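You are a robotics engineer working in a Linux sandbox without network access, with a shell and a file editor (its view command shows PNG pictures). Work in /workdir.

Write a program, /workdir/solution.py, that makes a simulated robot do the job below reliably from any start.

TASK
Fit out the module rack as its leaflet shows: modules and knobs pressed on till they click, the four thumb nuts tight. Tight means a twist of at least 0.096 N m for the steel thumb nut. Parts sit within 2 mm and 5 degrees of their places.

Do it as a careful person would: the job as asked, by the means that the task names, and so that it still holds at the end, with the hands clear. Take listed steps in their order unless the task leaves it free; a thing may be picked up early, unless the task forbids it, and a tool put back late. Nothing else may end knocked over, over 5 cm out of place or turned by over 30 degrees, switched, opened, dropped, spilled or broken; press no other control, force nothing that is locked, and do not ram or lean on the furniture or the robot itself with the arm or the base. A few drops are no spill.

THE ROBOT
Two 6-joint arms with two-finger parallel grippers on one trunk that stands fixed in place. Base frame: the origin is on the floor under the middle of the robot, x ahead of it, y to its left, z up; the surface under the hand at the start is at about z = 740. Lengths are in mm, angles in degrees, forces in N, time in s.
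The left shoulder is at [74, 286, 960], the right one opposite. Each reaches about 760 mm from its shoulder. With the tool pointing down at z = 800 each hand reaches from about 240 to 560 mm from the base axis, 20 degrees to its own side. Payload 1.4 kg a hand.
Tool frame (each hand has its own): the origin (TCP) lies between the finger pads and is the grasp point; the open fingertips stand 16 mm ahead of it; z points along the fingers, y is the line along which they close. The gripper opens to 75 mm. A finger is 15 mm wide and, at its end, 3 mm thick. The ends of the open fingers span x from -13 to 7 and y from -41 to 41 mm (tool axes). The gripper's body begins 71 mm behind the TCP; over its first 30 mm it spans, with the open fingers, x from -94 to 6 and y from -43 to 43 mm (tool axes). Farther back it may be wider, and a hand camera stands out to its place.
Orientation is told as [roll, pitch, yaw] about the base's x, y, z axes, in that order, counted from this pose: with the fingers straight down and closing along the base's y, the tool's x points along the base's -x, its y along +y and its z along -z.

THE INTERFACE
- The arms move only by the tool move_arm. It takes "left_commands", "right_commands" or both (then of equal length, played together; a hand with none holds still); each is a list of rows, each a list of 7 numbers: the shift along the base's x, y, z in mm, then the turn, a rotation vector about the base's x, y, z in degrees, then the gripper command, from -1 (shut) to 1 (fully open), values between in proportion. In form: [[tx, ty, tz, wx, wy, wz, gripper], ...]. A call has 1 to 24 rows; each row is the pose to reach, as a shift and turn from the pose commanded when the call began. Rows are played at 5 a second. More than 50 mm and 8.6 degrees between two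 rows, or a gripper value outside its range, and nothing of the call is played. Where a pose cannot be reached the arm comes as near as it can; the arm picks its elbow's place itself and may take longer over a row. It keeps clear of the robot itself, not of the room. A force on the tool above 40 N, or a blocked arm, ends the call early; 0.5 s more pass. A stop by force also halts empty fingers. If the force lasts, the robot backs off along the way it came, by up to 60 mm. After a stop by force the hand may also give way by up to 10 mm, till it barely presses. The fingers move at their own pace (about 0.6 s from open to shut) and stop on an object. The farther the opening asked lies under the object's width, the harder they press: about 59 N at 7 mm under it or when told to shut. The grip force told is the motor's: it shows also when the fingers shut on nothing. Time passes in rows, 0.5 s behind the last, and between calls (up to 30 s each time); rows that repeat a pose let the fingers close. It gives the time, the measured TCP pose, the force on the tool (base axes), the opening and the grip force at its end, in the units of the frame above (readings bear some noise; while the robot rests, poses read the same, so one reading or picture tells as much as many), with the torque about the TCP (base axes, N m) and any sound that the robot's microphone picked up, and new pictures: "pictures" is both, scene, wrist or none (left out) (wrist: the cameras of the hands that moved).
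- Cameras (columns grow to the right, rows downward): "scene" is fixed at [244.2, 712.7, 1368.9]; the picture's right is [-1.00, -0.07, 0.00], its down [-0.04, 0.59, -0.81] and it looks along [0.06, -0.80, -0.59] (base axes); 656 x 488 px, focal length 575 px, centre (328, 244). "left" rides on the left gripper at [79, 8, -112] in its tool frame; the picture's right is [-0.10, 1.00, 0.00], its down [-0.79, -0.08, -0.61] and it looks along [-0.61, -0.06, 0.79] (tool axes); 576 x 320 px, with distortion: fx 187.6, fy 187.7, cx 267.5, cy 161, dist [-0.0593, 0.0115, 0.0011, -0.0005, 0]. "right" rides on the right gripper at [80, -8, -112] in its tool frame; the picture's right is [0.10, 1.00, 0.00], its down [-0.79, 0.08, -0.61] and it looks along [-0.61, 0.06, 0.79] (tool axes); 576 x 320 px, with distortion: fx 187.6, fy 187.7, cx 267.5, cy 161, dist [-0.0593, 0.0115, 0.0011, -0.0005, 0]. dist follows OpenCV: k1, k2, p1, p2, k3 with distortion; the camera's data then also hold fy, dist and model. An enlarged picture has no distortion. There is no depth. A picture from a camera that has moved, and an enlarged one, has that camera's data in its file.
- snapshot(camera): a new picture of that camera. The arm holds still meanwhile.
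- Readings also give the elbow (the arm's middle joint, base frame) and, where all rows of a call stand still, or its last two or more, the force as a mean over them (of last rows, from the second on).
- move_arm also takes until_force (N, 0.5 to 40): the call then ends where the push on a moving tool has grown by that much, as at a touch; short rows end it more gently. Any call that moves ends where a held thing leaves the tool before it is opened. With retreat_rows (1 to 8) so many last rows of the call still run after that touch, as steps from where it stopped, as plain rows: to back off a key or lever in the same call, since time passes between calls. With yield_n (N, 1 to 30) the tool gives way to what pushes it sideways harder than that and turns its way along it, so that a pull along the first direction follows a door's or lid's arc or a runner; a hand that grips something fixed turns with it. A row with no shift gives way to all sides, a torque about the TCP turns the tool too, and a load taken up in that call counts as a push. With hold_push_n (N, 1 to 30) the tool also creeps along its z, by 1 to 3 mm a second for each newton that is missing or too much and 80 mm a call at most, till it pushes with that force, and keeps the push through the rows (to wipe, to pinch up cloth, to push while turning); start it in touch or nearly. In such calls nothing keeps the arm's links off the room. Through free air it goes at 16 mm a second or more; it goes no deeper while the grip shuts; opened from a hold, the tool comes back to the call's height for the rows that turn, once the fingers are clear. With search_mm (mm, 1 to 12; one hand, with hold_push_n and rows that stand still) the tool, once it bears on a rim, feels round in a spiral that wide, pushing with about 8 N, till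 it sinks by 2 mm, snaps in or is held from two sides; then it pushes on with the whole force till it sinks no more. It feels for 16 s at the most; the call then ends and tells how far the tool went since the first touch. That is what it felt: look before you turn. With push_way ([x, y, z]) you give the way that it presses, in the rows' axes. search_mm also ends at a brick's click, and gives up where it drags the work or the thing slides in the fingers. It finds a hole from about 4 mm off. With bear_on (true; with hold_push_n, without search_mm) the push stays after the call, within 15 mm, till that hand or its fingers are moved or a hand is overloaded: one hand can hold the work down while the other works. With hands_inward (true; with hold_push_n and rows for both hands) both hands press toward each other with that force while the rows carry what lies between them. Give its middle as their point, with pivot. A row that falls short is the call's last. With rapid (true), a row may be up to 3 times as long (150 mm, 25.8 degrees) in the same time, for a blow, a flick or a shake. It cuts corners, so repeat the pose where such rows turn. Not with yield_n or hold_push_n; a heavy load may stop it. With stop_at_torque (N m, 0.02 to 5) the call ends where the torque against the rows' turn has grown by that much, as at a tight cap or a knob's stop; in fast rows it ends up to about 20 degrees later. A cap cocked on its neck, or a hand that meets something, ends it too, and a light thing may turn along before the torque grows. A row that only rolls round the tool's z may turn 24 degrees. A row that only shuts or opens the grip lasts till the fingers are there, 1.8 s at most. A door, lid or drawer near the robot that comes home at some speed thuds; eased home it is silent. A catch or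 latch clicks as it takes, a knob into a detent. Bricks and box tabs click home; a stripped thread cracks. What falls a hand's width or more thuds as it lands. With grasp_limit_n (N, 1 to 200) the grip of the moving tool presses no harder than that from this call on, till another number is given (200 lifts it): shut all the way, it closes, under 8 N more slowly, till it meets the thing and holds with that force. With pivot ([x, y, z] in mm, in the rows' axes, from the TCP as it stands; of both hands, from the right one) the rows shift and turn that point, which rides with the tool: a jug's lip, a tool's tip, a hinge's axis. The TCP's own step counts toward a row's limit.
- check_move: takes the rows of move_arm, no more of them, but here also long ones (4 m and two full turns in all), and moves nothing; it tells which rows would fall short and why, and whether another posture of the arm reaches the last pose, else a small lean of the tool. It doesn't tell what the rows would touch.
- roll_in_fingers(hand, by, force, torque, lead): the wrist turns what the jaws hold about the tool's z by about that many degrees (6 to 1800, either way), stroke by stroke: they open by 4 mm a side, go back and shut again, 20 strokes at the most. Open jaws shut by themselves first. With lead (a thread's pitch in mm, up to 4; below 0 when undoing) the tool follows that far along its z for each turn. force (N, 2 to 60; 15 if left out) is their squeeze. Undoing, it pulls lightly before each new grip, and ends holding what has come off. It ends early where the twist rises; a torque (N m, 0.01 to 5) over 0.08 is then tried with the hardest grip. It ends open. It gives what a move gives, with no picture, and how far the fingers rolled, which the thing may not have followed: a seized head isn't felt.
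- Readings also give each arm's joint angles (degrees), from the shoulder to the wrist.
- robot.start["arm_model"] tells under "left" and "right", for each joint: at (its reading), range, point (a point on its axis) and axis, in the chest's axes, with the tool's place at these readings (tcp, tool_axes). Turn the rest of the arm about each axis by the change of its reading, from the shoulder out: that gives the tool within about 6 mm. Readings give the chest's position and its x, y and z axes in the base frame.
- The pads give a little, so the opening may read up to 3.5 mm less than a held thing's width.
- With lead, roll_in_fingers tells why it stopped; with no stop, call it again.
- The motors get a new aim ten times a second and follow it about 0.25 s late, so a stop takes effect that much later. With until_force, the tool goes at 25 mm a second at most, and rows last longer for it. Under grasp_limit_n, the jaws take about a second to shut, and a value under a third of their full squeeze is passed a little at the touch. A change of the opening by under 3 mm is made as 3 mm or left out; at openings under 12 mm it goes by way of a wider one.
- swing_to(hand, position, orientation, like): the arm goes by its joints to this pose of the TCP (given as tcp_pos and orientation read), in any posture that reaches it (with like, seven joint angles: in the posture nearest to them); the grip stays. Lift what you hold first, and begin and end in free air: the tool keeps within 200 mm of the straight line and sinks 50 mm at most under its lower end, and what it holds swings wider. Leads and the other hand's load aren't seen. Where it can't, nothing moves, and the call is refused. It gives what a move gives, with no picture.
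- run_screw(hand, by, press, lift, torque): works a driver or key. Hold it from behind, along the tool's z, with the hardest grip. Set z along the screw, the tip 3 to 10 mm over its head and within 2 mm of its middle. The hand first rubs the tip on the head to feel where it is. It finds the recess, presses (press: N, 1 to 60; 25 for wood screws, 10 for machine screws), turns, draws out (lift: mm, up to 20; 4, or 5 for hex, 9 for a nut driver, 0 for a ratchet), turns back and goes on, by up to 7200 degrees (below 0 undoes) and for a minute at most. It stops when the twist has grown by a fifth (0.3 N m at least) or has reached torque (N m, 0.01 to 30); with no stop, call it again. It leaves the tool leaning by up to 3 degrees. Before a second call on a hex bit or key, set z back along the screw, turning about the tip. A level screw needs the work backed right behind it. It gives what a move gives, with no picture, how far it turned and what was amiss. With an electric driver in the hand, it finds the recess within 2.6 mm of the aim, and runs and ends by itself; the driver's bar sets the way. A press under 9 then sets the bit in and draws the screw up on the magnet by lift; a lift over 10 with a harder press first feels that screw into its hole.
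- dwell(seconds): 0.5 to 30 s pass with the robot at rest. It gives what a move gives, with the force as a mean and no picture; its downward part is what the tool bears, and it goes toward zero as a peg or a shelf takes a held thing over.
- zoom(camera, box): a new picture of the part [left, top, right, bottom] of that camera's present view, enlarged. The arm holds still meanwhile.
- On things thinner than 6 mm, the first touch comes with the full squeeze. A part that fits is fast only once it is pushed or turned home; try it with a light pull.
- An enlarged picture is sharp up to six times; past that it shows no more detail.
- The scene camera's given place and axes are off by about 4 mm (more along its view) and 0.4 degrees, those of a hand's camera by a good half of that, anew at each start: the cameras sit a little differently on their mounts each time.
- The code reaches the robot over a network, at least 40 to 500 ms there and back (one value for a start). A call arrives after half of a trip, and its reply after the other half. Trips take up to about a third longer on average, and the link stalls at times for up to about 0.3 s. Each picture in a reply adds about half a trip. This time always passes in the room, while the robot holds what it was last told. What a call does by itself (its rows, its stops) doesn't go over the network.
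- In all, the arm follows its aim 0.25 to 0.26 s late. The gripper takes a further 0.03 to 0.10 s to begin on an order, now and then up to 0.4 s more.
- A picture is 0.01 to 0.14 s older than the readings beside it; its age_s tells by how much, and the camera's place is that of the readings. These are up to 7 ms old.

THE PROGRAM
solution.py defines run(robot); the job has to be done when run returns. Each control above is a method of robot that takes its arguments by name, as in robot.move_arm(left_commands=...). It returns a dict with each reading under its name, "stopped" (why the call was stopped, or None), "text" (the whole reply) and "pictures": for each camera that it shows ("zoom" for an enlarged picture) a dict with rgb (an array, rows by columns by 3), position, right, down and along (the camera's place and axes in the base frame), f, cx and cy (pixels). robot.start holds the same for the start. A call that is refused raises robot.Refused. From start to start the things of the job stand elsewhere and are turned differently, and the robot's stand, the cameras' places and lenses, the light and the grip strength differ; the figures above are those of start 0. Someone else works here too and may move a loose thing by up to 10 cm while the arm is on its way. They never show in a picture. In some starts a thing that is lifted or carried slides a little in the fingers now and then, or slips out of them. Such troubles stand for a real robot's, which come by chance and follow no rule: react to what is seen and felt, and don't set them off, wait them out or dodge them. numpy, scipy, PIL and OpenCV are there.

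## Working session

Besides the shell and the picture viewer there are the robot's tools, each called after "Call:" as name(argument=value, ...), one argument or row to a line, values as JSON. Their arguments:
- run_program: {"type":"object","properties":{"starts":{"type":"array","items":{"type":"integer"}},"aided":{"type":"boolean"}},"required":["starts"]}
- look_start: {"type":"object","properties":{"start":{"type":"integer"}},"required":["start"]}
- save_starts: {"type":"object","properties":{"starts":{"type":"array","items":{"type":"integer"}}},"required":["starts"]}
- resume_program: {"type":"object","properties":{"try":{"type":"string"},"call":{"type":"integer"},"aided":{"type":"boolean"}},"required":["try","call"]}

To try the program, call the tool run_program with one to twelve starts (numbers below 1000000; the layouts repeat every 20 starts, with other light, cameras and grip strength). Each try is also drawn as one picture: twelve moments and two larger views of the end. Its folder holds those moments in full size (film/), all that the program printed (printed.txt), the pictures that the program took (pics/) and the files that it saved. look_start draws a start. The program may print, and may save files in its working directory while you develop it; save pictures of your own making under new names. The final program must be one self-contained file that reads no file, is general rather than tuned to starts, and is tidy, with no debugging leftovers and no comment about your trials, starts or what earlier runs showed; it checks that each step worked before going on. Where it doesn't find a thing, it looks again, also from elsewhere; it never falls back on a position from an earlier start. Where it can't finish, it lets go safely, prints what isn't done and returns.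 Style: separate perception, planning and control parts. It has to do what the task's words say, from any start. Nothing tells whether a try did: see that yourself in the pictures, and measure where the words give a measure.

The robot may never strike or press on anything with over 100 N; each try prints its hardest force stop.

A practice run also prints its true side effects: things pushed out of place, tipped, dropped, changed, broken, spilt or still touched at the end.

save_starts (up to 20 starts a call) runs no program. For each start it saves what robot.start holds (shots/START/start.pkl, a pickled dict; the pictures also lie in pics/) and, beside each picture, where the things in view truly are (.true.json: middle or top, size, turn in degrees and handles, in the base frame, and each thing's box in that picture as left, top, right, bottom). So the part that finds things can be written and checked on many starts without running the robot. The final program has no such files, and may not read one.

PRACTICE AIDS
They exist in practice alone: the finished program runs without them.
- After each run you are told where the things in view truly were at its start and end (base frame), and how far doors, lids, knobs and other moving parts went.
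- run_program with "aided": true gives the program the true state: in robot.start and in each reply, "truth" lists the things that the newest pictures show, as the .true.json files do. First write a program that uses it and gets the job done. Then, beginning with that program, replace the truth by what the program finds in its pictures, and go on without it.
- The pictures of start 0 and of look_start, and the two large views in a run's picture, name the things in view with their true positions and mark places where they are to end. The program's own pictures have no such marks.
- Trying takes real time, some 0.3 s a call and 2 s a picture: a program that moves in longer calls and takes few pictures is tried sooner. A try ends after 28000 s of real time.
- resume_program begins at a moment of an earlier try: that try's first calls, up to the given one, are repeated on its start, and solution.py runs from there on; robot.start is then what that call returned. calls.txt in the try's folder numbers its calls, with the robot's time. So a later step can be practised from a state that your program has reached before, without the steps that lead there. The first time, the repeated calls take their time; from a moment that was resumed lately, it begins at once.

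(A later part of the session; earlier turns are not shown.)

```bash
cd /workdir; wc -l src/*.py; cat build.sh; cat src/p6_plan.py
```

```text
   182 src/p0_geom.py
   206 src/p1_shape.py
   215 src/p2_view.py
   296 src/p3_world.py
   251 src/p4_find.py
   183 src/p5_terrain.py
   305 src/p6_plan.py
   205 src/p7_arm.py
   302 src/p8_scout.py
   479 src/p9_job.py
  2624 total
#!/bin/bash
# build.sh [dev files...] : concatenates the parts (and dev files) into solution.py
cd /workdir; cat src/p[0-9]*.py "$@" > solution.py; python3 -c "import solution" && wc -l solution.py


# ======================================================================================================
# Planning: grasps and transfers
# ======================================================================================================

# Where a part belongs: on which thing, its pose there, and how far above that pose the two first meet.
Seat = namedtuple("Seat", "base local entry")
# A way to pinch a thing, in its frame: the line of closing is y of axes; the fingertips stay short of the faces.
Pinch = namedtuple("Pinch", "centre axes width cost faces")
# held is the thing's pose in the tool frame; centre is the point of the thing that lies between the pads.
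Grasp = namedtuple("Grasp", "cost hand tool held centre width opening")
Rest = namedtuple("Rest", "turn settled cost")
# A grasp, and the pose to which it brings the thing: its seat if final, else a place on the board.
Move = namedtuple("Move", "cost grasp target final")

STEEPEST = np.cos(56 * DEG)         # the fingers never point farther from straight down
ROOM_COST = np.array([np.inf, 6.0, 3.0, 1.2, 0.3, 0.0])         # for no room, and for each margin of the terrain
ROUGH = 11                                                      # a rough check takes one in so many points
RELEASE = {True: 9.0, False: 18.0}                              # how far the fingers open at a seat, and elsewhere
STROKE_OPENING = 2 * RADIUS["nut"] + 12


def seat_of(world, thing, colour):
    if thing.kind == "module":
        return Seat(world.rack, pose((0, SLOT_Y[colour], SEAT_Z)), 52.0)
    if thing.kind == "nut":
        return Seat(world.rack, pose((HOLE_X, SLOT_Y[colour], SEAT_Z + PANEL_Z)), STUD_TOP - SEAT_Z - PANEL_Z)
    return Seat(world.modules[colour], pose((SHAFT_X[thing.kind], 0, KNOB_Z)), SHAFT_TOP - KNOB_Z)


def pinches(thing):
    if thing.kind == "module":
        handle = np.array([HANDLE_X, 0, PANEL_Z + 10])
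        return [*(Pinch(handle, rots(2, k * np.pi / 2), (25.8, 7.8)[k % 2], 2.0 * (k % 2), [(-EZ, 8.7)]) for k in range(4)),
                *(Pinch(np.array([29, y, PANEL_Z / 2]), rots(0, k * np.pi / 2), PANEL_Z, 2 + abs(y) / 8, [])
                  for k in (-1, 1) for y in (-17, -8, 8, 17))]
    radius, height = RADIUS[thing.kind], HEIGHT[thing.kind]
    middle, off = (8.2, 2.5) if thing.kind == "nut" else (height / 2, 4.2)
    return [*(Pinch(z * EZ, np.eye(3), 2 * radius, cost, [(-EZ, z), (EZ, height - z), (EX, radius), (-EX, radius)])
              for z, cost in ((middle, 0.0), (middle - off, 2.0), (middle + off, 2.0))),
            *(Pinch(height / 2 * EZ, rots(0, k * np.pi / 2), height, 3.0, []) for k in (-1, 1))]


def spares(thing):
    """By how much the fingers may open beyond a pinch; over a module they stay narrower than its panel."""
    return (16, 9) if thing.round else (13, 9)


def rests(thing):
    """The ways to set a thing down: its turn as the fingers open, the turn to which it settles, and the cost."""
    if thing.kind == "module":
        return [Rest(R, R, 0.0) for R in rots(0, np.array([0, 1, -1]) * LYING_MODULE)]
    leaning = [(0, 0), (180, 180)] + [(k * a, k * b) for k in (-1, 1) for a, b in ((20, 0), (90, 90), (104, 90))]
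    return [Rest(rots(1, a * DEG), rots(1, b * DEG), 1.0 * (a != b)) for a, b in leaning]


def pinched_turns(thing, T, pinch, step):
    """How a thing may be turned once the pads have squared it up, and by how much they turn it."""
    if not thing.round:
        return T[None, :3, :3], np.zeros(1)
    across = unit(np.cross(EZ, T[:3, 2]) + 1e-3 * np.cross(T[:3, 2], EX))
    level = np.c_[np.cross(across, T[:3, 2]), across, T[:3, 2]]
    spins = np.arange(0, 360, step) if pinch.faces else [0]
    spin, askew = (a.ravel() * DEG for a in np.meshgrid(spins, np.arange(-30, 31, step)))
    return level @ rots(2, spin) @ rots(0, askew), np.abs(askew)


def grasp_choices(thing, T, pinch, spare, floor, step=15):
    """Tool poses that pinch a thing which rests at T, its poses in the tool, the costs, and a number for each way to hold it."""
    turns, askew = pinched_turns(thing, T, pinch, step)
    grips = pinch.axes @ tool_axes(0.0, np.arange(0, 360, step / 2) * DEG)
    axes = turns[:, None] @ grips
    i, j = np.nonzero((axes[..., 2, 2] < -STEEPEST) & (np.abs(axes[..., 2, 1]) < 0.62) & (askew[:, None] * 11 < spare - 5))
    axes, grips, centre = axes[i, j], grips[j], carry(T, pinch.centre)
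    overshoot = np.full(len(axes), 11.0)           # how far the fingertips reach past the centre
    for normal, distance in [(-axes[:, 2], centre[2] - floor + 0.5), *((n @ grips, d) for n, d in pinch.faces)]:
        free = distance - 1.2 - np.abs(normal[:, :2]) @ [FINGERTIP_HALF, pinch.width / 2 + 2.5]
        overshoot = np.where(normal[:, 2] > STEEPEST, np.minimum(overshoot, free / np.maximum(normal[:, 2], 0.1)), overshoot)
    pads = np.c_[np.full(len(axes), GRIP_POINT[0]), 0 * overshoot, FINGERTIP_Z - overshoot]
    tools = poses_of(centre - np.einsum("nij,nj->ni", axes, pads), axes)
    held = poses_of(pads - pinch.centre @ grips, grips.transpose(0, 2, 1))
    costs = pinch.cost + (askew[i] / (12 * DEG)) ** 2 + 16 * axes[:, 2, 1] ** 2 + 0.6 * np.maximum(4 - overshoot, 0) ** 1.5
    return tools, held, np.where(overshoot > 0, costs, np.inf), j


def effort(world, hand, tools, lift):
    """What it costs an arm to come down on each of some tool poses: a stretched arm is a shaky one."""
    q, above = (world.errors[hand].rough_joints(shifted(tools, height * EZ)) for height in (0, lift))
    room = np.minimum(joint_room(q), joint_room(above)) / DEG
    cost = (np.maximum(12 - room, 0) / 6) ** 2 + (np.maximum(-q[..., 2] / DEG - 10, 0) / 25) ** 2
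    return np.where(room > 2, cost, np.inf)


def leaning(tools, scale):
    """What it costs to tilt the hand away from the tilt at which its camera sees best."""
    return ((np.arcsin(-tools[..., 2, 0]) / DEG - 8) / scale) ** 2


def crowded(costs, world, terrain, hand, tools, opening, stride=1):
    """Adds to the costs of some tool poses what it costs the hand to come near other things or the robot's stand."""
    mount, possible = world.mount(hand), np.isfinite(costs)
    room = terrain.room(tools[possible], hand_points(mount, opening)[::stride])
    bulk = carry_all(tools[possible], np.vstack([BODY_POINTS[::9], carry(mount, CAMERA_POINTS[::3])])[::min(stride, 4)])
    from_stand = np.maximum(bulk[..., 0] - STAND_FRONT, bulk[..., 2] - STAND_TOP).min(1)
    costs = costs.copy()
    costs[possible] += ROOM_COST[np.searchsorted((0, *Terrain.MARGINS), room)] + (np.maximum(32 - from_stand, 0) / 10) ** 2
    return costs


def upright(T):
    return T[2, 2] > np.cos(8 * DEG)


def leaders(costs, groups, count):
    """The numbers of the few cheapest entries of each group."""
    order = np.lexsort((costs, groups))
    rank = np.arange(len(order)) - np.searchsorted(groups[order], groups[order])
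    return order[(rank < count) & np.isfinite(costs[order])]


class Planner:
    """Plans how one part gets to its seat, by way of places on the board where one grasp will not do."""

    MOVE_COST = 5.0

    def __init__(self, world, thing, seat, hand, but=(), keep_clear=()):
        self.world, self.thing, self.seat, self.hand = world, thing, seat, hand
        self.terrain, self.rests = terrain_of(world, [thing, *but]), rests(thing)
        self.ground = terrain_of(world, [thing, *but], keep_clear) if keep_clear else self.terrain
        self.rng = np.random.default_rng(len(thing.misses))
        aloft = [] if thing.round else [pose((400, 0, 1000), rest.turn) for rest in self.rests]
        self.own = [(T, Terrain([(thing.shape, T)])) for T in aloft]
        self.grasps, self.free_places, self.onward = (functools.lru_cache(None)(method) for method in
                                                      (self.grasps, self.free_places, self.onward))

    def suited(self, grasps, turn):
        """Those grasps in which the thing can be taken up or set down when it is turned so."""
        ups = [grasp.held[:3, :3] @ turn[2] for grasp in grasps]
        grasps = [grasp for grasp, up in zip(grasps, ups) if up[2] < -STEEPEST and abs(up[1]) < 0.1]
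        for aloft, own in self.own:
            if aloft[2, :3] @ turn[2] > 0.9:
                grasps = [grasp for grasp in grasps if own.room(aloft @ inverse(grasp.held)[None],
                                                                hand_points(self.world.mounts[self.hand], grasp.opening))]
        return grasps

    def grasps(self, hand):
        """For each way to hold the thing, the hand's best grasp on it where it lies."""
        found = self.search_grasps(hand, 15)
        if self.thing.round and (not found or found[0].cost > 6):
            found = self.search_grasps(hand, 7.5)
        return found if self.thing.round else self.suited(found, self.world.pose(self.thing)[:3, :3])

    def search_grasps(self, hand, step):
        world, thing, found = self.world, self.thing, []
        floors = np.unique(world.floor(world.middle(thing) + level_shifts(20, 20)))
        for pinch, spare, floor in itertools.product(pinches(thing), spares(thing), floors):
            tools, held, costs, ways = grasp_choices(thing, world.pose(thing), pinch, spare, floor, step)
            costs = costs + effort(world, hand, tools, 26) + leaning(tools, 35) + 1.5 * (spare < 10) + 0.7 * (hand != self.hand)
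            for axes in thing.misses:
                costs += 5 * np.exp(2 * ((tools[:, :3, :3] * axes).sum((1, 2)) - 3))
            opening = pinch.width + spare
            landed = shifted(tools, np.abs(tools[:, 2, 1:2]) * spare / 2 * EZ)      # a low fingertip may touch the floor
            best = leaders(costs, ways, 8 if found and found[0].cost < 1.5 else len(costs))
            best = best[leaders(crowded(costs[best], world, self.terrain, hand, landed[best], opening, ROUGH), ways[best], 90 / step)]
            costs = crowded(costs[best], world, self.terrain, hand, landed[best], opening)
            found += [Grasp(costs[k], hand, tools[best[k]], held[best[k]], pinch.centre, pinch.width, opening)
                      for k in leaders(costs, ways[best], 1)]
            found.sort(key=lambda grasp: grasp.cost)
        return found

    def plain_grasps(self, hand, turn):
        """Some grasps on the thing wherever it rests on the board, turned so."""
        T, spare, found = resting(self.thing.shape, turn, np.zeros(3), 0.0), spares(self.thing)[0], []
        for pinch in pinches(self.thing)[:1 if self.thing.round else None]:
            tools, _, costs, _ = grasp_choices(self.thing, T, pinch, spare, 0.0)
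            found += [Grasp(cost, hand, tool, inverse(tool) @ T, pinch.centre, pinch.width, pinch.width + spare)
                      for cost, tool in zip(costs, tools) if cost < pinch.cost + 1.0]
        return self.suited([found[k] for k in self.rng.permutation(len(found))[:90]], turn)

    def free_places(self, k):
        """Random poses on the board in which the thing may be set down in its k-th way, and their costs."""
        world, shape, terrain = self.world, self.thing.shape, self.ground
        T = resting(shape, self.rests[k].turn, np.zeros(3), 0.0)
        outline = np.unique(np.round(carry(T, shape.skin)[:, :2] / 5), axis=0) * 5
        footprint = np.c_[outline, np.full(len(outline), 2.0)]
        spots = carry(world.pose(world.board), self.rng.uniform(-1, 1, (1000 if self.thing.round else 12000, 3)) * [*BOARD_HALF, 0])
        frames = poses_of(spots, rots(2, self.rng.uniform(0, 2 * np.pi, len(spots))))
        support = footprint * [[2.2, 2.2, 1], [0.6, 0.8, 1]][not self.thing.round]
        frames = frames[(world.floor(carry_all(frames, support[::ROUGH // 2])) == BOARD_Z).all(1)]
        frames = frames[terrain.room(frames, footprint[::ROUGH]) >= 7]
        frames = frames[terrain.room(frames, footprint) >= 7][:250]
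        tight = sum(terrain.room(frames, footprint + spare * unit(footprint * [1, 1, 0])) < 10 for spare in (0, 10, 22))
        far = np.linalg.norm(frames[:, :2, 3] - world.pose(world.rack)[:2, 3], axis=1)
        return frames @ T, self.rests[k].cost + 0.8 * tight + far / 300

    def goals(self, stops):
        """Where the next move may lead with so many stops to make: turn, poses, and the cost from there on."""
        if stops == 0:
            spins = np.arange(0, 360, 15) * DEG if self.thing.round else np.zeros(1)
            yield np.eye(3), self.world.pose(self.seat.base) @ self.seat.local @ poses_of(0.0, rots(2, spins)), 0 * spins
        for k, rest in enumerate(self.rests) if stops else ():
            if upright(rest.settled) == (stops == 1) and rest.settled[2, 2] > -0.5:
                targets, costs = self.free_places(k)
                yield rest.turn, targets, costs + self.MOVE_COST + self.onward(k, stops - 1)

    def onward(self, k, stops):
        """The cost of the way to the seat, with so many more stops, from each free place of the k-th kind."""
        rest, targets = self.rests[k], self.free_places(k)[0]
        starts = targets @ inverse(resting(self.thing.shape, rest.turn, np.zeros(3), 0.0))
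        starts = starts @ resting(self.thing.shape, rest.settled, np.zeros(3), 0.0)
        best = np.full(len(starts), np.inf)
        for hand in HANDS:
            plain = self.plain_grasps(hand, rest.settled)
            for turn, targets, costs in self.goals(stops):
                grasps = self.suited(plain, turn)
                if grasps and len(targets) and len(starts):
                    ahead = self.holding(grasps, targets, costs[:, None], stops == 0, ROUGH).min(0)
                    ahead += [grasp.cost for grasp in grasps]
                    best = np.minimum(best, self.holding(grasps, starts, ahead, False, ROUGH).min(1))
        return best

    def holding(self, grasps, targets, costs, final, stride=1):
        """Adds to some costs what it takes to hold the thing at each target (rows) in each grasp (columns)."""
        world, hand = self.world, grasps[0].hand
        tools = targets[:, None] @ np.linalg.inv([grasp.held for grasp in grasps])
        costs = costs + leaning(tools, 15 if final else 35) + effort(world, hand, tools, self.seat.entry + 14 if final else 26)
        if final and self.thing.kind == "nut":
            turned = targets[:, None] @ pose(R=rots(2, -75 * DEG)) @ np.linalg.inv(targets[:, None]) @ tools
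            costs += np.minimum(effort(world, hand, turned, 0), 4)
        widths = np.array([grasp.width for grasp in grasps])
        for width in np.unique(widths):
            same = widths == width
            costs[:, same] = crowded(costs[:, same], world, self.terrain, hand, tools[:, same], width + RELEASE[final], stride)
        return costs

    def best_move(self, choices, goals, final):
        """The cheapest move to any of the goals, with a grasp out of one of the lists."""
        moves, start = [], self.world.pose(self.thing)[:3, 3]
        for turn, targets, costs in goals:
            for grasps in filter(None, (self.suited(grasps, turn)[:40] for grasps in choices)):
                costs_ = (costs + np.linalg.norm(targets[:, :3, 3] - start, axis=1) / 250)[:, None] + [g.cost for g in grasps]
                rough = self.holding(grasps, targets, costs_, final, ROUGH)
                for g, grasp in enumerate(grasps):
                    best = np.argsort(rough[:, g])[:6]
                    exact = self.holding([grasp], targets[best], costs_[best, g:g + 1], final)[:, 0]
                    moves += [Move(cost, grasp, targets[t], final) for cost, t in zip(exact, best) if np.isfinite(cost)]
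        return min(moves, key=lambda move: move.cost, default=None)

    def next_move(self):
        """The first move of the best way to the seat; its cost is that of the whole way."""
        choices, best = [self.grasps(hand) for hand in HANDS], None
        for stops in range(0 if upright(self.world.pose(self.thing)) else 1, 4) if any(choices) else ():
            if best is None or best.cost > (stops + 1.5) * self.MOVE_COST + 3 * stops:
                move = self.best_move(choices, self.goals(stops), stops == 0)
                best = move if move and (best is None or move.cost < best.cost) else best
        return best

    def aside(self, grasps=None):
        """The best move to any free place, with one of the given grasps or of all."""
        goals = ((rest.turn, *self.free_places(k), 4 * (1 - rest.settled[2, 2])) for k, rest in enumerate(self.rests))
        return self.best_move([grasps] if grasps else [self.grasps(hand) for hand in HANDS],
                              ((turn, targets, costs + lying) for turn, targets, costs, lying in goals), False)


def plan_clearing(world, thing, seat, hand):
    """A loose neighbour that keeps a thing from its way to the seat."""
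    def gap(other):
        return np.linalg.norm(carry(world.pose(other), other.shape.skin[::5]) - world.middle(thing), axis=1).min()

    neighbours = sorted((other for other in world.parts if other.loose and other is not thing and gap(other) < 150), key=gap)
    for count in range(1, min(len(neighbours), 4) + 1):
        if Planner(world, thing, seat, hand, but=neighbours[:count]).next_move():
            return neighbours[count - 1]
    return None


def tools_round(hand, point, pads, tilt):
    """Tool poses that put a point of the tool on a point of the room, turning clockwise from one to the next."""
    radial = np.arctan2(*(point - arm_base(hand))[1::-1])
    axes = tool_axes(radial + np.arange(105, -106, -15) * DEG, tilt)
    return poses_of(point - axes @ pads, axes)


def plan_strokes(world, nut, seat):
    """The hand, and its tool poses round a seated nut in the sense of tightening, that give the longest easy stroke."""
    terrain, point, options = terrain_of(world, [nut]), carry(world.pose(seat.base) @ seat.local, 9.5 * EZ), []
    for hand, tilt in itertools.product(HANDS, np.arange(8, 48, 6) * DEG):
        tools = tools_round(hand, point, GRIP_POINT, tilt)
        costs = crowded(effort(world, hand, tools, 22) + leaning(tools, 25), world, terrain, hand, tools, STROKE_OPENING)
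        for first, last in itertools.combinations(range(len(tools)), 2):
            options.append((last - first - 1.5 * costs[first:last + 1].max(), hand, tools[first:last + 1]))
    worth, hand, tools = max(options, key=lambda option: option[0])
    return (hand, tools) if np.isfinite(worth) else None


def plan_push(world, thing, point):
    """The hand, and the tool pose in which its shut fingertips stand on a point of a thing."""
    terrain, options = terrain_of(world, [thing]), []
    for hand, tilt in itertools.product(HANDS, np.arange(0, 54, 6) * DEG):
        tools = tools_round(hand, point, FINGERTIP_Z * EZ, tilt)
        costs = crowded(effort(world, hand, tools, 15) + leaning(tools, 15), world, terrain, hand, tools, 0.0)
        options.append((costs.min(), hand, tools[costs.argmin()]))
    cost, hand, tool = min(options, key=lambda option: option[0])
    return (hand, tool) if np.isfinite(cost) else None
```

```bash
cd /workdir; cat src/p9_job.py
```

```text
# ======================================================================================================
# Control: handling the parts
# ======================================================================================================

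def closeness(thing):
    """How many times a picture of a thing between the fingers is enlarged."""
    return 4 if thing.round else 2


def squared_up(thing, grasp):
    """The pose in the tool of a thing that the pads have just centred and squared up."""
    planned, now = grasp.held[:3, :3], thing.local[:3, :3]
    swing = rotvec(turn_onto(planned[:, 2], now[:, 2]) if thing.round else now @ planned.T)[1]
    return pose(carry(thing.local, grasp.centre) * [1, 0, 1], rot(swing * EY) @ planned) @ pose(-grasp.centre)


class Handler:
    """Takes loose parts up and sets them down."""

    HOVER = 26.0

    def __init__(self, world, scout):
        self.world, self.scout = world, scout
        self.grasp, self.origin = None, None        # how the last part was taken up, and from which pose

    def pick(self, thing, grasp):
        world, scout = self.world, self.scout
        on_thing = inverse(world.pose(thing)) @ grasp.tool

        def tool(height=0.0):
            return shifted(world.pose(thing) @ on_thing, height * EZ)

        arm = scout.use(grasp.hand)
        arm.rise()
        arm.open_to(grasp.opening)
        arm.travel(arm.above(tool()))
        scout.confirm(arm, thing, 3 if thing.round else 2)
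        arm.go(tool(self.HOVER))
        scout.confirm(arm, thing, closeness(thing))
        arm.settle(tool(self.HOVER), 2.0, 1)
        scout.album, aim = [], np.zeros(3)
        for rise in (self.HOVER, 10, 10, 10):
            arm.dip(shifted(tool(), aim), rise, 1.0)
            miss = (arm.pose - tool())[:3, 3]
            if np.linalg.norm(miss[:2]) < 2.8 and -3 < miss[2] < 1.8:
                break
            aim = np.clip(aim - 0.7 * miss, -3, 3)
        self.close_on(arm, thing, grasp)
        arm.rise()
        self.check_hold(arm, thing)
        return arm

    def close_on(self, arm, thing, grasp):
        world = self.world
        self.grasp, self.origin = grasp, world.pose(thing)
        arm.work_fingers(0.0, 5)
        if abs(arm.opening - grasp.width) > 3.5:
            thing.misses.append(grasp.tool[:3, :3])
            thing.sure = False
            arm.work_fingers(grasp.opening)
            raise Setback(f"the fingers did not close on the {thing} as planned")
        world.hand_over(thing, arm.hand)
        local = squared_up(thing, grasp)
        world.put(thing, local, spread((1.0, 0.4, 0.8), (0.7, 1.5, 0.7), local[:3, :3] @ grasp.centre), arm.hand)
        self.scout.look(arm, world.middle(thing), closeness(thing))

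    def check_hold(self, arm, thing, point=None, times=None):
        """Looks at a held thing, and at what lies round a point; it has to sit in the fingers much as planned."""
        if arm.opening < self.grasp.width / 2:
            raise Setback(f"the {thing} has slipped out")
        self.scout.track(arm, thing, self.world.middle(thing) if point is None else point, times or closeness(thing))
        planned, now = self.grasp.held, thing.local
        turn = angle_between(planned[:3, 2], now[:3, 2]) if thing.round else np.linalg.norm(twist_to(planned, now)[3:])
        if turn > 12 * DEG or np.linalg.norm(carry(now, self.grasp.centre) - carry(planned, self.grasp.centre)) > 10:
            raise Setback(f"the {thing} has shifted in the fingers")

    def set_down(self, arm, thing, target):
        world = self.world

        def tool(height=0.0):
            return shifted(target, height * EZ) @ inverse(thing.local)

        arm.travel(arm.above(tool()))
        self.scout.track(arm, thing, (world.middle(thing) + target[:3, 3]) / 2, 2)
        arm.go(tool(16))
        self.scout.track(arm, thing, world.middle(thing), closeness(thing))
        for depth in (3.0, 6.0):
            arm.dip(tool(), 10, depth)
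            if (arm.pose - tool())[2, 3] < 2.0:
                break
        arm.work_fingers(arm.opening + RELEASE[False])
        world.hand_over(thing, None)
        thing.sure, thing.misses, self.scout.refuted = False, [], []
        arm.rise()

    def empty_hands(self):
        """After a setback: sets down what is still held, and takes the hands up."""
        world = self.world
        for hand, arm in self.scout.arms.items():
            thing = world.held(hand)
            arm.rise()
            if thing and arm.opening < self.grasp.width / 2:
                world.forget(thing)
                self.scout.album, self.scout.refuted = [], []
            elif thing:
                self.scout.track(arm, thing, world.middle(thing), closeness(thing))
                move = Planner(world, thing, None, hand).aside([self.grasp._replace(held=thing.local)])
                self.set_down(arm, thing, move.target if move else self.origin)


class HoleOdds:
    """Where a hole may lie round the place at which it is seen, given the landings that missed it."""

    GRID = level_shifts(3.5, 0.35)[:, :2]
    CAPTURE, SCATTER = 0.7, 0.7

    def __init__(self):
        squares = (self.GRID ** 2).sum(1)
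        self.odds = np.exp(-0.5 * squares / 0.7 ** 2) + 0.03 * np.exp(-0.5 * squares / 1.8 ** 2)

    def missed(self, landing):
        self.odds *= 1 - 0.7 * np.exp(-(np.linalg.norm(self.GRID - landing, axis=1) / self.CAPTURE) ** 4)

    def best_aim(self):
        squares = ((self.GRID[:, None] - self.GRID) ** 2).sum(2)
        return self.GRID[(np.exp(-0.5 * squares / self.SCATTER ** 2) @ self.odds).argmax()]


class Mounting:
    """Puts one held part on its seat. The arm is too coarse to hit it at once, so it taps till the part sinks in."""

    RISE, DEPTH, TAPS = 6.0, 7.0, 45

    def __init__(self, handler, arm, thing, seat, target):
        self.handler, self.world, self.arm, self.thing, self.seat = handler, handler.world, arm, thing, seat
        turn = self.world.pose(seat.base)[:3, :3].T @ target[:3, :3]
        self.local = seat.local @ pose(R=rots(2, np.arctan2(turn[1, 0], turn[0, 0]) * thing.round))

    def seated(self):
        return self.world.pose(self.seat.base) @ self.local

    def tool(self, height, offset=(0.0, 0.0)):
        """The pose of the tool that holds the part so high over its seat, and so far beside it."""
        return shifted(self.seated(), (*offset, height)) @ inverse(self.thing.local)

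    def gap(self):
        return (self.world.pose(self.thing) - self.seated())[:3, 3]

    def look(self, times=None):
        mouth = self.seated()[:3, 3] + self.seat.entry * EZ
        self.handler.check_hold(self.arm, self.thing, (mouth + self.world.middle(self.thing)) / 2, times)
        if self.seat.base.doubts > 1:
            raise Setback(f"the {self.seat.base} is not where it was last seen")

    def press(self, height, *forces):
        self.arm.press(self.tool(height), self.seated()[:3, 3] + height * EZ, *forces)

    def carry_out(self):
        """Leaves the part on its seat; tells whether it clicked home."""
        arm, thing, entry = self.arm, self.thing, self.seat.entry
        arm.travel(arm.above(self.tool(entry)))
        self.look(2)
        arm.go(self.tool(entry + 14))
        self.look()
        arm.go(self.tool(entry + self.RISE))
        self.look()
        arm.clicked()
        self.tap_in()
        try:
            return thing.kind != "nut" and push_till_click(arm, self.tool(0.0), self.seated()[:3, 3], thing)
        finally:
            height = max(self.gap()[2], 0.0)
            self.world.put(thing, shifted(self.local, height * EZ), spread((0.3, 0.3, 1.5), 0.2), self.seat.base)
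            arm.work_fingers(arm.opening + RELEASE[True])

    def find_level(self):
        """The height at which a round part stands on its shaft or stud, felt by setting it down beside the hole."""
        beside = 3.5 * unit(self.arm.pose[:2, 1])
        for offset in (beside, -beside, 1.5 * beside):
            self.arm.dip(self.tool(self.seat.entry, offset), self.RISE, self.DEPTH)
            if 1.8 < np.linalg.norm(self.gap()[:2]) < 7:
                break
        self.world.felt(self.thing, self.seat.base, self.gap()[2] - self.seat.entry + 0.3)
        return self.look_again(self.gap()[2])

    def look_again(self, level):
        """Lifts the part off a level for another look; returns that level as it is then reckoned."""
        self.arm.go(self.tool(level + self.RISE))
        before = self.gap()[2]
        self.look()
        change = self.gap()[2] - before
        return level + change if abs(change) < 1.5 else level

    def tap_in(self):
        arm, thing = self.arm, self.thing
        levels = [self.find_level() if thing.round else self.seat.entry]
        hole, drift = HoleOdds(), np.zeros(2)
        for tap in range(1, self.TAPS + 1):
            aim, level = hole.best_aim(), np.median(levels[-3:])
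            arm.dip(self.tool(level, aim - drift), self.RISE, self.DEPTH if thing.round else 18.0)
            landing, height = self.gap()[:2], self.gap()[2]
            if level - height > (1.5 if thing.round else 6.0) and self.goes_on(level):
                return
            hole.missed(landing)
            drift = np.clip(drift + max(1 / (tap + 1), 0.25) * (landing - aim), -4, 4)
            if not thing.round:
                self.look_again(level)
            elif height > level + 3 or tap % 14 == 0:
                self.look_again(max(height, level))
                levels = [self.find_level()]
            elif tap % 7 == 0:
                levels = [self.look_again(level)]
            elif height > level - 1.5:
                levels.append(height)
        raise Setback(f"the {thing} does not find its seat")

    def goes_on(self, level):
        """Whether the part, having sunk a little, goes on down under a light push."""
        if self.thing.kind == "module":
            self.arm.go(self.tool(4.0), 6.0, free=False)
            self.press(4.0, 4.0)
            return self.gap()[2] < 7.5
        if self.thing.kind != "nut":
            self.press(level - self.seat.entry + 3.0, 3.0)
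            return level - self.gap()[2] > 5.5
        if level - self.gap()[2] < 2.5:
            self.press(level - 3.5, 3.0)
        if level - self.gap()[2] < 2.5:
            return False
        self.start_thread()
        return level - self.gap()[2] > 2.7

    def start_thread(self):
        """Turns a nut that has sunk on its stud, pushing lightly, as far as the hand can."""
        arm, world = self.arm, self.world
        centre, start = pose(world.pose(self.thing)[:3, 3]), self.tool(self.gap()[2], self.gap()[:2])
        tools = centre @ poses_of(0.0, rots(2, -np.arange(6, 151, 6) * DEG)) @ inverse(centre) @ start
        costs = crowded(effort(world, arm.hand, tools, 20), world, terrain_of(world), arm.hand, tools, STROKE_OPENING)
        count = np.argmin(np.append(np.isfinite(costs), False))
        arm.follow([arm.joints_at(shifted(T, -5 * EZ)) for T in tools[:count]], free=False)
        arm.press(arm.pose, centre[:3, 3], 1.0)


def push_till_click(arm, tool, point, thing):
    """Presses at a point of a part ever harder, taking the load off each time; tells whether it clicked."""
    with contextlib.suppress(Setback):          # an arm that stops has given all it can, and takes the load off itself
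        for force in (14, 20, 26, 31) if thing.round else (21, 26, 31):
            arm.press(tool, point, force, 0.0)
            if arm.clicked():
                return True
    return arm.clicked()


class Finisher:
    """Checks the parts that sit on their seats, and pushes home those that have not clicked."""

    def __init__(self, world, scout):
        self.world, self.scout = world, scout

    def height(self, arm, thing, seat, times):
        """How high a part is seen to sit over its seat."""
        world = self.world
        world.loosen(thing, (0, 0, 0.6), 0)
        if self.scout.look(arm, world.middle(thing), times)[1].get(thing, 1.0) < POOR_MATCH:
            thing.doubts += 1
        return thing.local[2, 3] - seat.local[2, 3]

    def inspect(self, arm, thing, seat, clicked):
        """Takes the hand off a part that it has pressed on, and sees whether that is home."""
        arm.go(shifted(arm.pose, 24 * EZ), 7.0)
        self.world.loosen(self.world.rack, (0.5, 0.5, 0), (0, 0, 0.2))
        height = self.height(arm, thing, seat, closeness(thing))
        thing.fitted = clicked and not thing.doubts
        if thing.doubts and not clicked:
            self.world.forget(thing)
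        return height

    def push(self, thing, seat):
        """Pushes a part home with the shut fingertips."""
        world = self.world
        top = np.array([0.0 if thing.round else HANDLE_X, 0.0, thing.shape.high[2]])
        plan = plan_push(world, thing, carry(world.pose(thing), top))
        if plan is None:
            raise Setback(f"no finger gets at the {thing}")
        arm, on_thing = self.scout.use(plan[0]), inverse(world.pose(thing)) @ plan[1]
        arm.rise()
        arm.open_to(0.0)
        arm.travel(arm.above(plan[1]))
        self.height(arm, thing, seat, 2)
        arm.settle(shifted(world.pose(thing) @ on_thing, 10 * EZ), 1.5, 3)
        arm.dip(world.pose(thing) @ on_thing, 8, 4)
        clicked = push_till_click(arm, arm.pose, carry(arm.pose, FINGERTIP_Z * EZ), thing)
        arm.open_to(LOOKING_WIDTH)
        if self.inspect(arm, thing, seat, clicked) < 1.0 and thing.found:
            thing.fitted = True


class Tightening:
    """Turns a nut that sits on its stud, stroke by stroke, till it is tight."""

    GRIP = 30.0             # N, while the nut runs freely
    TWIST = 0.18            # N m, at which the last stroke ends

    def __init__(self, finisher, nut, seat):
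        self.finisher, self.world, self.nut, self.seat = finisher, finisher.world, nut, seat
        plan = plan_strokes(self.world, nut, seat)
        if plan is None:
            raise Setback("no hand can turn the thumb nut")
        self.arm, self.on_seat = finisher.scout.use(plan[0]), inverse(self.world.pose(seat.base) @ seat.local) @ plan[1]

    def tools(self, lift=0.0):
        """The tool poses of a stroke round the nut at its present height."""
        return pose(self.world.pose(self.nut)[:3, 3] + lift * EZ, self.world.pose(self.seat.base)[:3, :3]) @ self.on_seat

    def approach(self):
        arm = self.arm
        arm.rise()
        arm.open_to(STROKE_OPENING)
        arm.travel(arm.above(self.tools()[0]))
        arm.go(self.tools(20)[0])
        self.finisher.height(arm, self.nut, self.seat, 4)
        arm.settle(self.tools(20)[0], 2.0, 1)
        arm.go(self.tools()[0], 5.0)

    def height(self):
        """Brings the open fingers round the nut, and sees how far it still has to go."""
        self.arm.settle(self.tools()[0], 3.0, 2)
        height = self.finisher.height(self.arm, self.nut, self.seat, 5)
        if self.nut.doubts > 3:
            self.world.forget(self.nut)
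            raise Setback("the thumb nut is not on its stud")
        return height

    def turn(self, push, rows, **options):
        """Shuts the fingers and turns through one stroke, in so many rows for each of its steps."""
        arm = self.arm
        aside = pose((np.clip((inverse(self.tools()[0]) @ arm.pose)[0, 3], -3, 3), 0, 0))
        path = [arm.joints_at(T @ aside) for T in self.tools(-push)]
        arm.open_to(0.0)
        arm.follow([q for a, b in zip(path, path[1:]) for q in np.linspace(a, b, rows + 1)[1:]], 5, False, **options)

    def turn_back(self):
        self.arm.open_to(STROKE_OPENING)
        self.arm.follow([self.arm.joints_at(T) for T in self.tools()[::-1]], 3, grasp_limit_n=Arm.FULL_GRIP, rapid=True)

    def run_down(self):
        """Turns the nut in quick strokes till it has come down on its panel, or sinks no more."""
        heights, window = [self.height()], 1 + 42 // (len(self.on_seat) - 1)
        while heights[-1] > 0.3 and (len(heights) <= window or heights[-1 - window] - heights[-1] > 0.5):
            self.turn(5.0 * (heights[-1] > 4), 1, grasp_limit_n=self.GRIP, rapid=True)
            self.turn_back()
            heights.append(self.height())

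    def pull_tight(self):
        """Makes a slow stroke with the hardest grip; tells whether the full twist stopped it at once."""
        arm, start = self.arm, self.arm.pose
        try:
            self.turn(0.0, 3, grasp_limit_n=Arm.FULL_GRIP, stop_at_torque=self.TWIST)
        except Setback:
            tight = "torque" in str(arm.reply["stopped"]) and abs(twist_to(start, arm.pose)[5]) < 30 * DEG
            arm.work_fingers(STROKE_OPENING)
            self.approach()
            return tight
        self.turn_back()
        return False

    def carry_out(self):
        """The nut counts as tight once it has withstood the full twist twice on end, down on its panel."""
        self.approach()
        self.run_down()
        withstood = 0
        for _ in range(7):
            withstood = withstood + 1 if self.pull_tight() else 0
            height = self.height()
            if withstood == 2:
                self.nut.fitted = height < 1.2
                return


# ======================================================================================================
# The job
# ======================================================================================================

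# The leaflet's steps; each names the parts that it puts on, by kind and by the colour of their module.
STEPS = [[("module", "red"), ("module", "blue")], [("module", "yellow"), ("module", "green")],
         *([(kind, colour) for colour in COLOURS] for kind in ("nut", "large", "small"))]


class Job:
    ROUNDS, TRIES = 2, 9

    def __init__(self, robot):
        start = robot.start
        self.world = World({hand: inverse(tool_reading(start, hand)) @ camera_pose(start["pictures"][hand]) for hand in HANDS})
        self.scout = Scout(self.world, {hand: Arm(robot, self.world, hand) for hand in HANDS})
        self.handler, self.finisher = Handler(self.world, self.scout), Finisher(self.world, self.scout)
        self.scene, self.done = start["pictures"]["scene"], set()

    def carry_out(self):
        self.scout.prepare(self.scene)
        self.scout.take_stock()
        for step in STEPS:
            for _, item in itertools.product(range(self.ROUNDS), step):
                if item not in self.done and self.fit(*item):
                    self.done.add(item)
            if not self.done.issuperset(step):
                return

    def candidates(self, kind, colour):
        world = self.world
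        if kind != "nut":
            return [thing for thing in world.parts if (thing.kind, thing.colour) == (kind, colour)]
        return [nut for nut in world.nuts if nut.parent is not world.rack or abs(nut.local[1, 3] - SLOT_Y[colour]) < 10]

    def fit(self, kind, colour):
        """Works on one part till it is home; tells whether that succeeded."""
        for _ in range(self.TRIES):
            try:
                self.handler.empty_hands()
                if self.world.rack.doubts > 1:
                    self.scout.regain_bearings()
                thing = self.scout.locate(self.candidates(kind, colour))
                self.advance(thing, seat_of(self.world, thing, colour))
                if thing.fitted:
                    return True
            except Setback as setback:
                print(f"Setback: {setback}.")
        return False

    def advance(self, thing, seat):
        """Makes the next move with a part."""
        world, handler, finisher = self.world, self.handler, self.finisher
        if thing.parent is seat.base:
            return Tightening(finisher, thing, seat).carry_out() if thing.kind == "nut" else finisher.push(thing, seat)
        move = Planner(world, thing, seat, self.scout.hand).next_move()
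        if move is None:
            self.make_room(thing, seat)
        elif move.final:
            arm = handler.pick(thing, move.grasp)
            clicked = Mounting(handler, arm, thing, seat, move.target).carry_out()
            finisher.inspect(arm, thing, seat, clicked)
        else:
            handler.set_down(handler.pick(thing, move.grasp), thing, move.target)

    def make_room(self, thing, seat):
        """Moves a neighbour out of the way of a part that no hand can take."""
        world, scout = self.world, self.scout
        neighbour = plan_clearing(world, thing, seat, scout.hand)
        if neighbour is None:
            scout.refuted.append(world.middle(thing))
            world.forget(thing)
            raise Setback(f"no hand can bring the {thing} to its place")
        keep_clear = Shape().cylinder(0, 0, 110, (0, 40), "any").done(30), pose((*world.middle(thing)[:2], TABLE_Z))
        move = Planner(world, scout.locate([neighbour]), None, scout.hand, keep_clear=[keep_clear]).aside()
        if move is None:
            raise Setback(f"the {neighbour} is in the way of the {thing}")
        self.handler.set_down(self.handler.pick(neighbour, move.grasp), neighbour, move.target)

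    def leave(self):
        """Lets go of everything, takes the hands away and tells what is not done."""
        for action in (self.handler.empty_hands, *(arm.park for arm in self.scout.arms.values())):
            try:
                action()
            except Setback as setback:
                print(f"Setback: {setback}.")
        missing = [f"{kind} ({colour})" for step in STEPS for kind, colour in step if (kind, colour) not in self.done]
        print(f"Not done: {', '.join(missing)}." if missing else "The rack is fitted out.")


def run(robot):
    job = Job(robot)
    try:
        job.carry_out()
    except Setback as setback:
        print(f"Setback: {setback}.")
    finally:
        job.leave()
```

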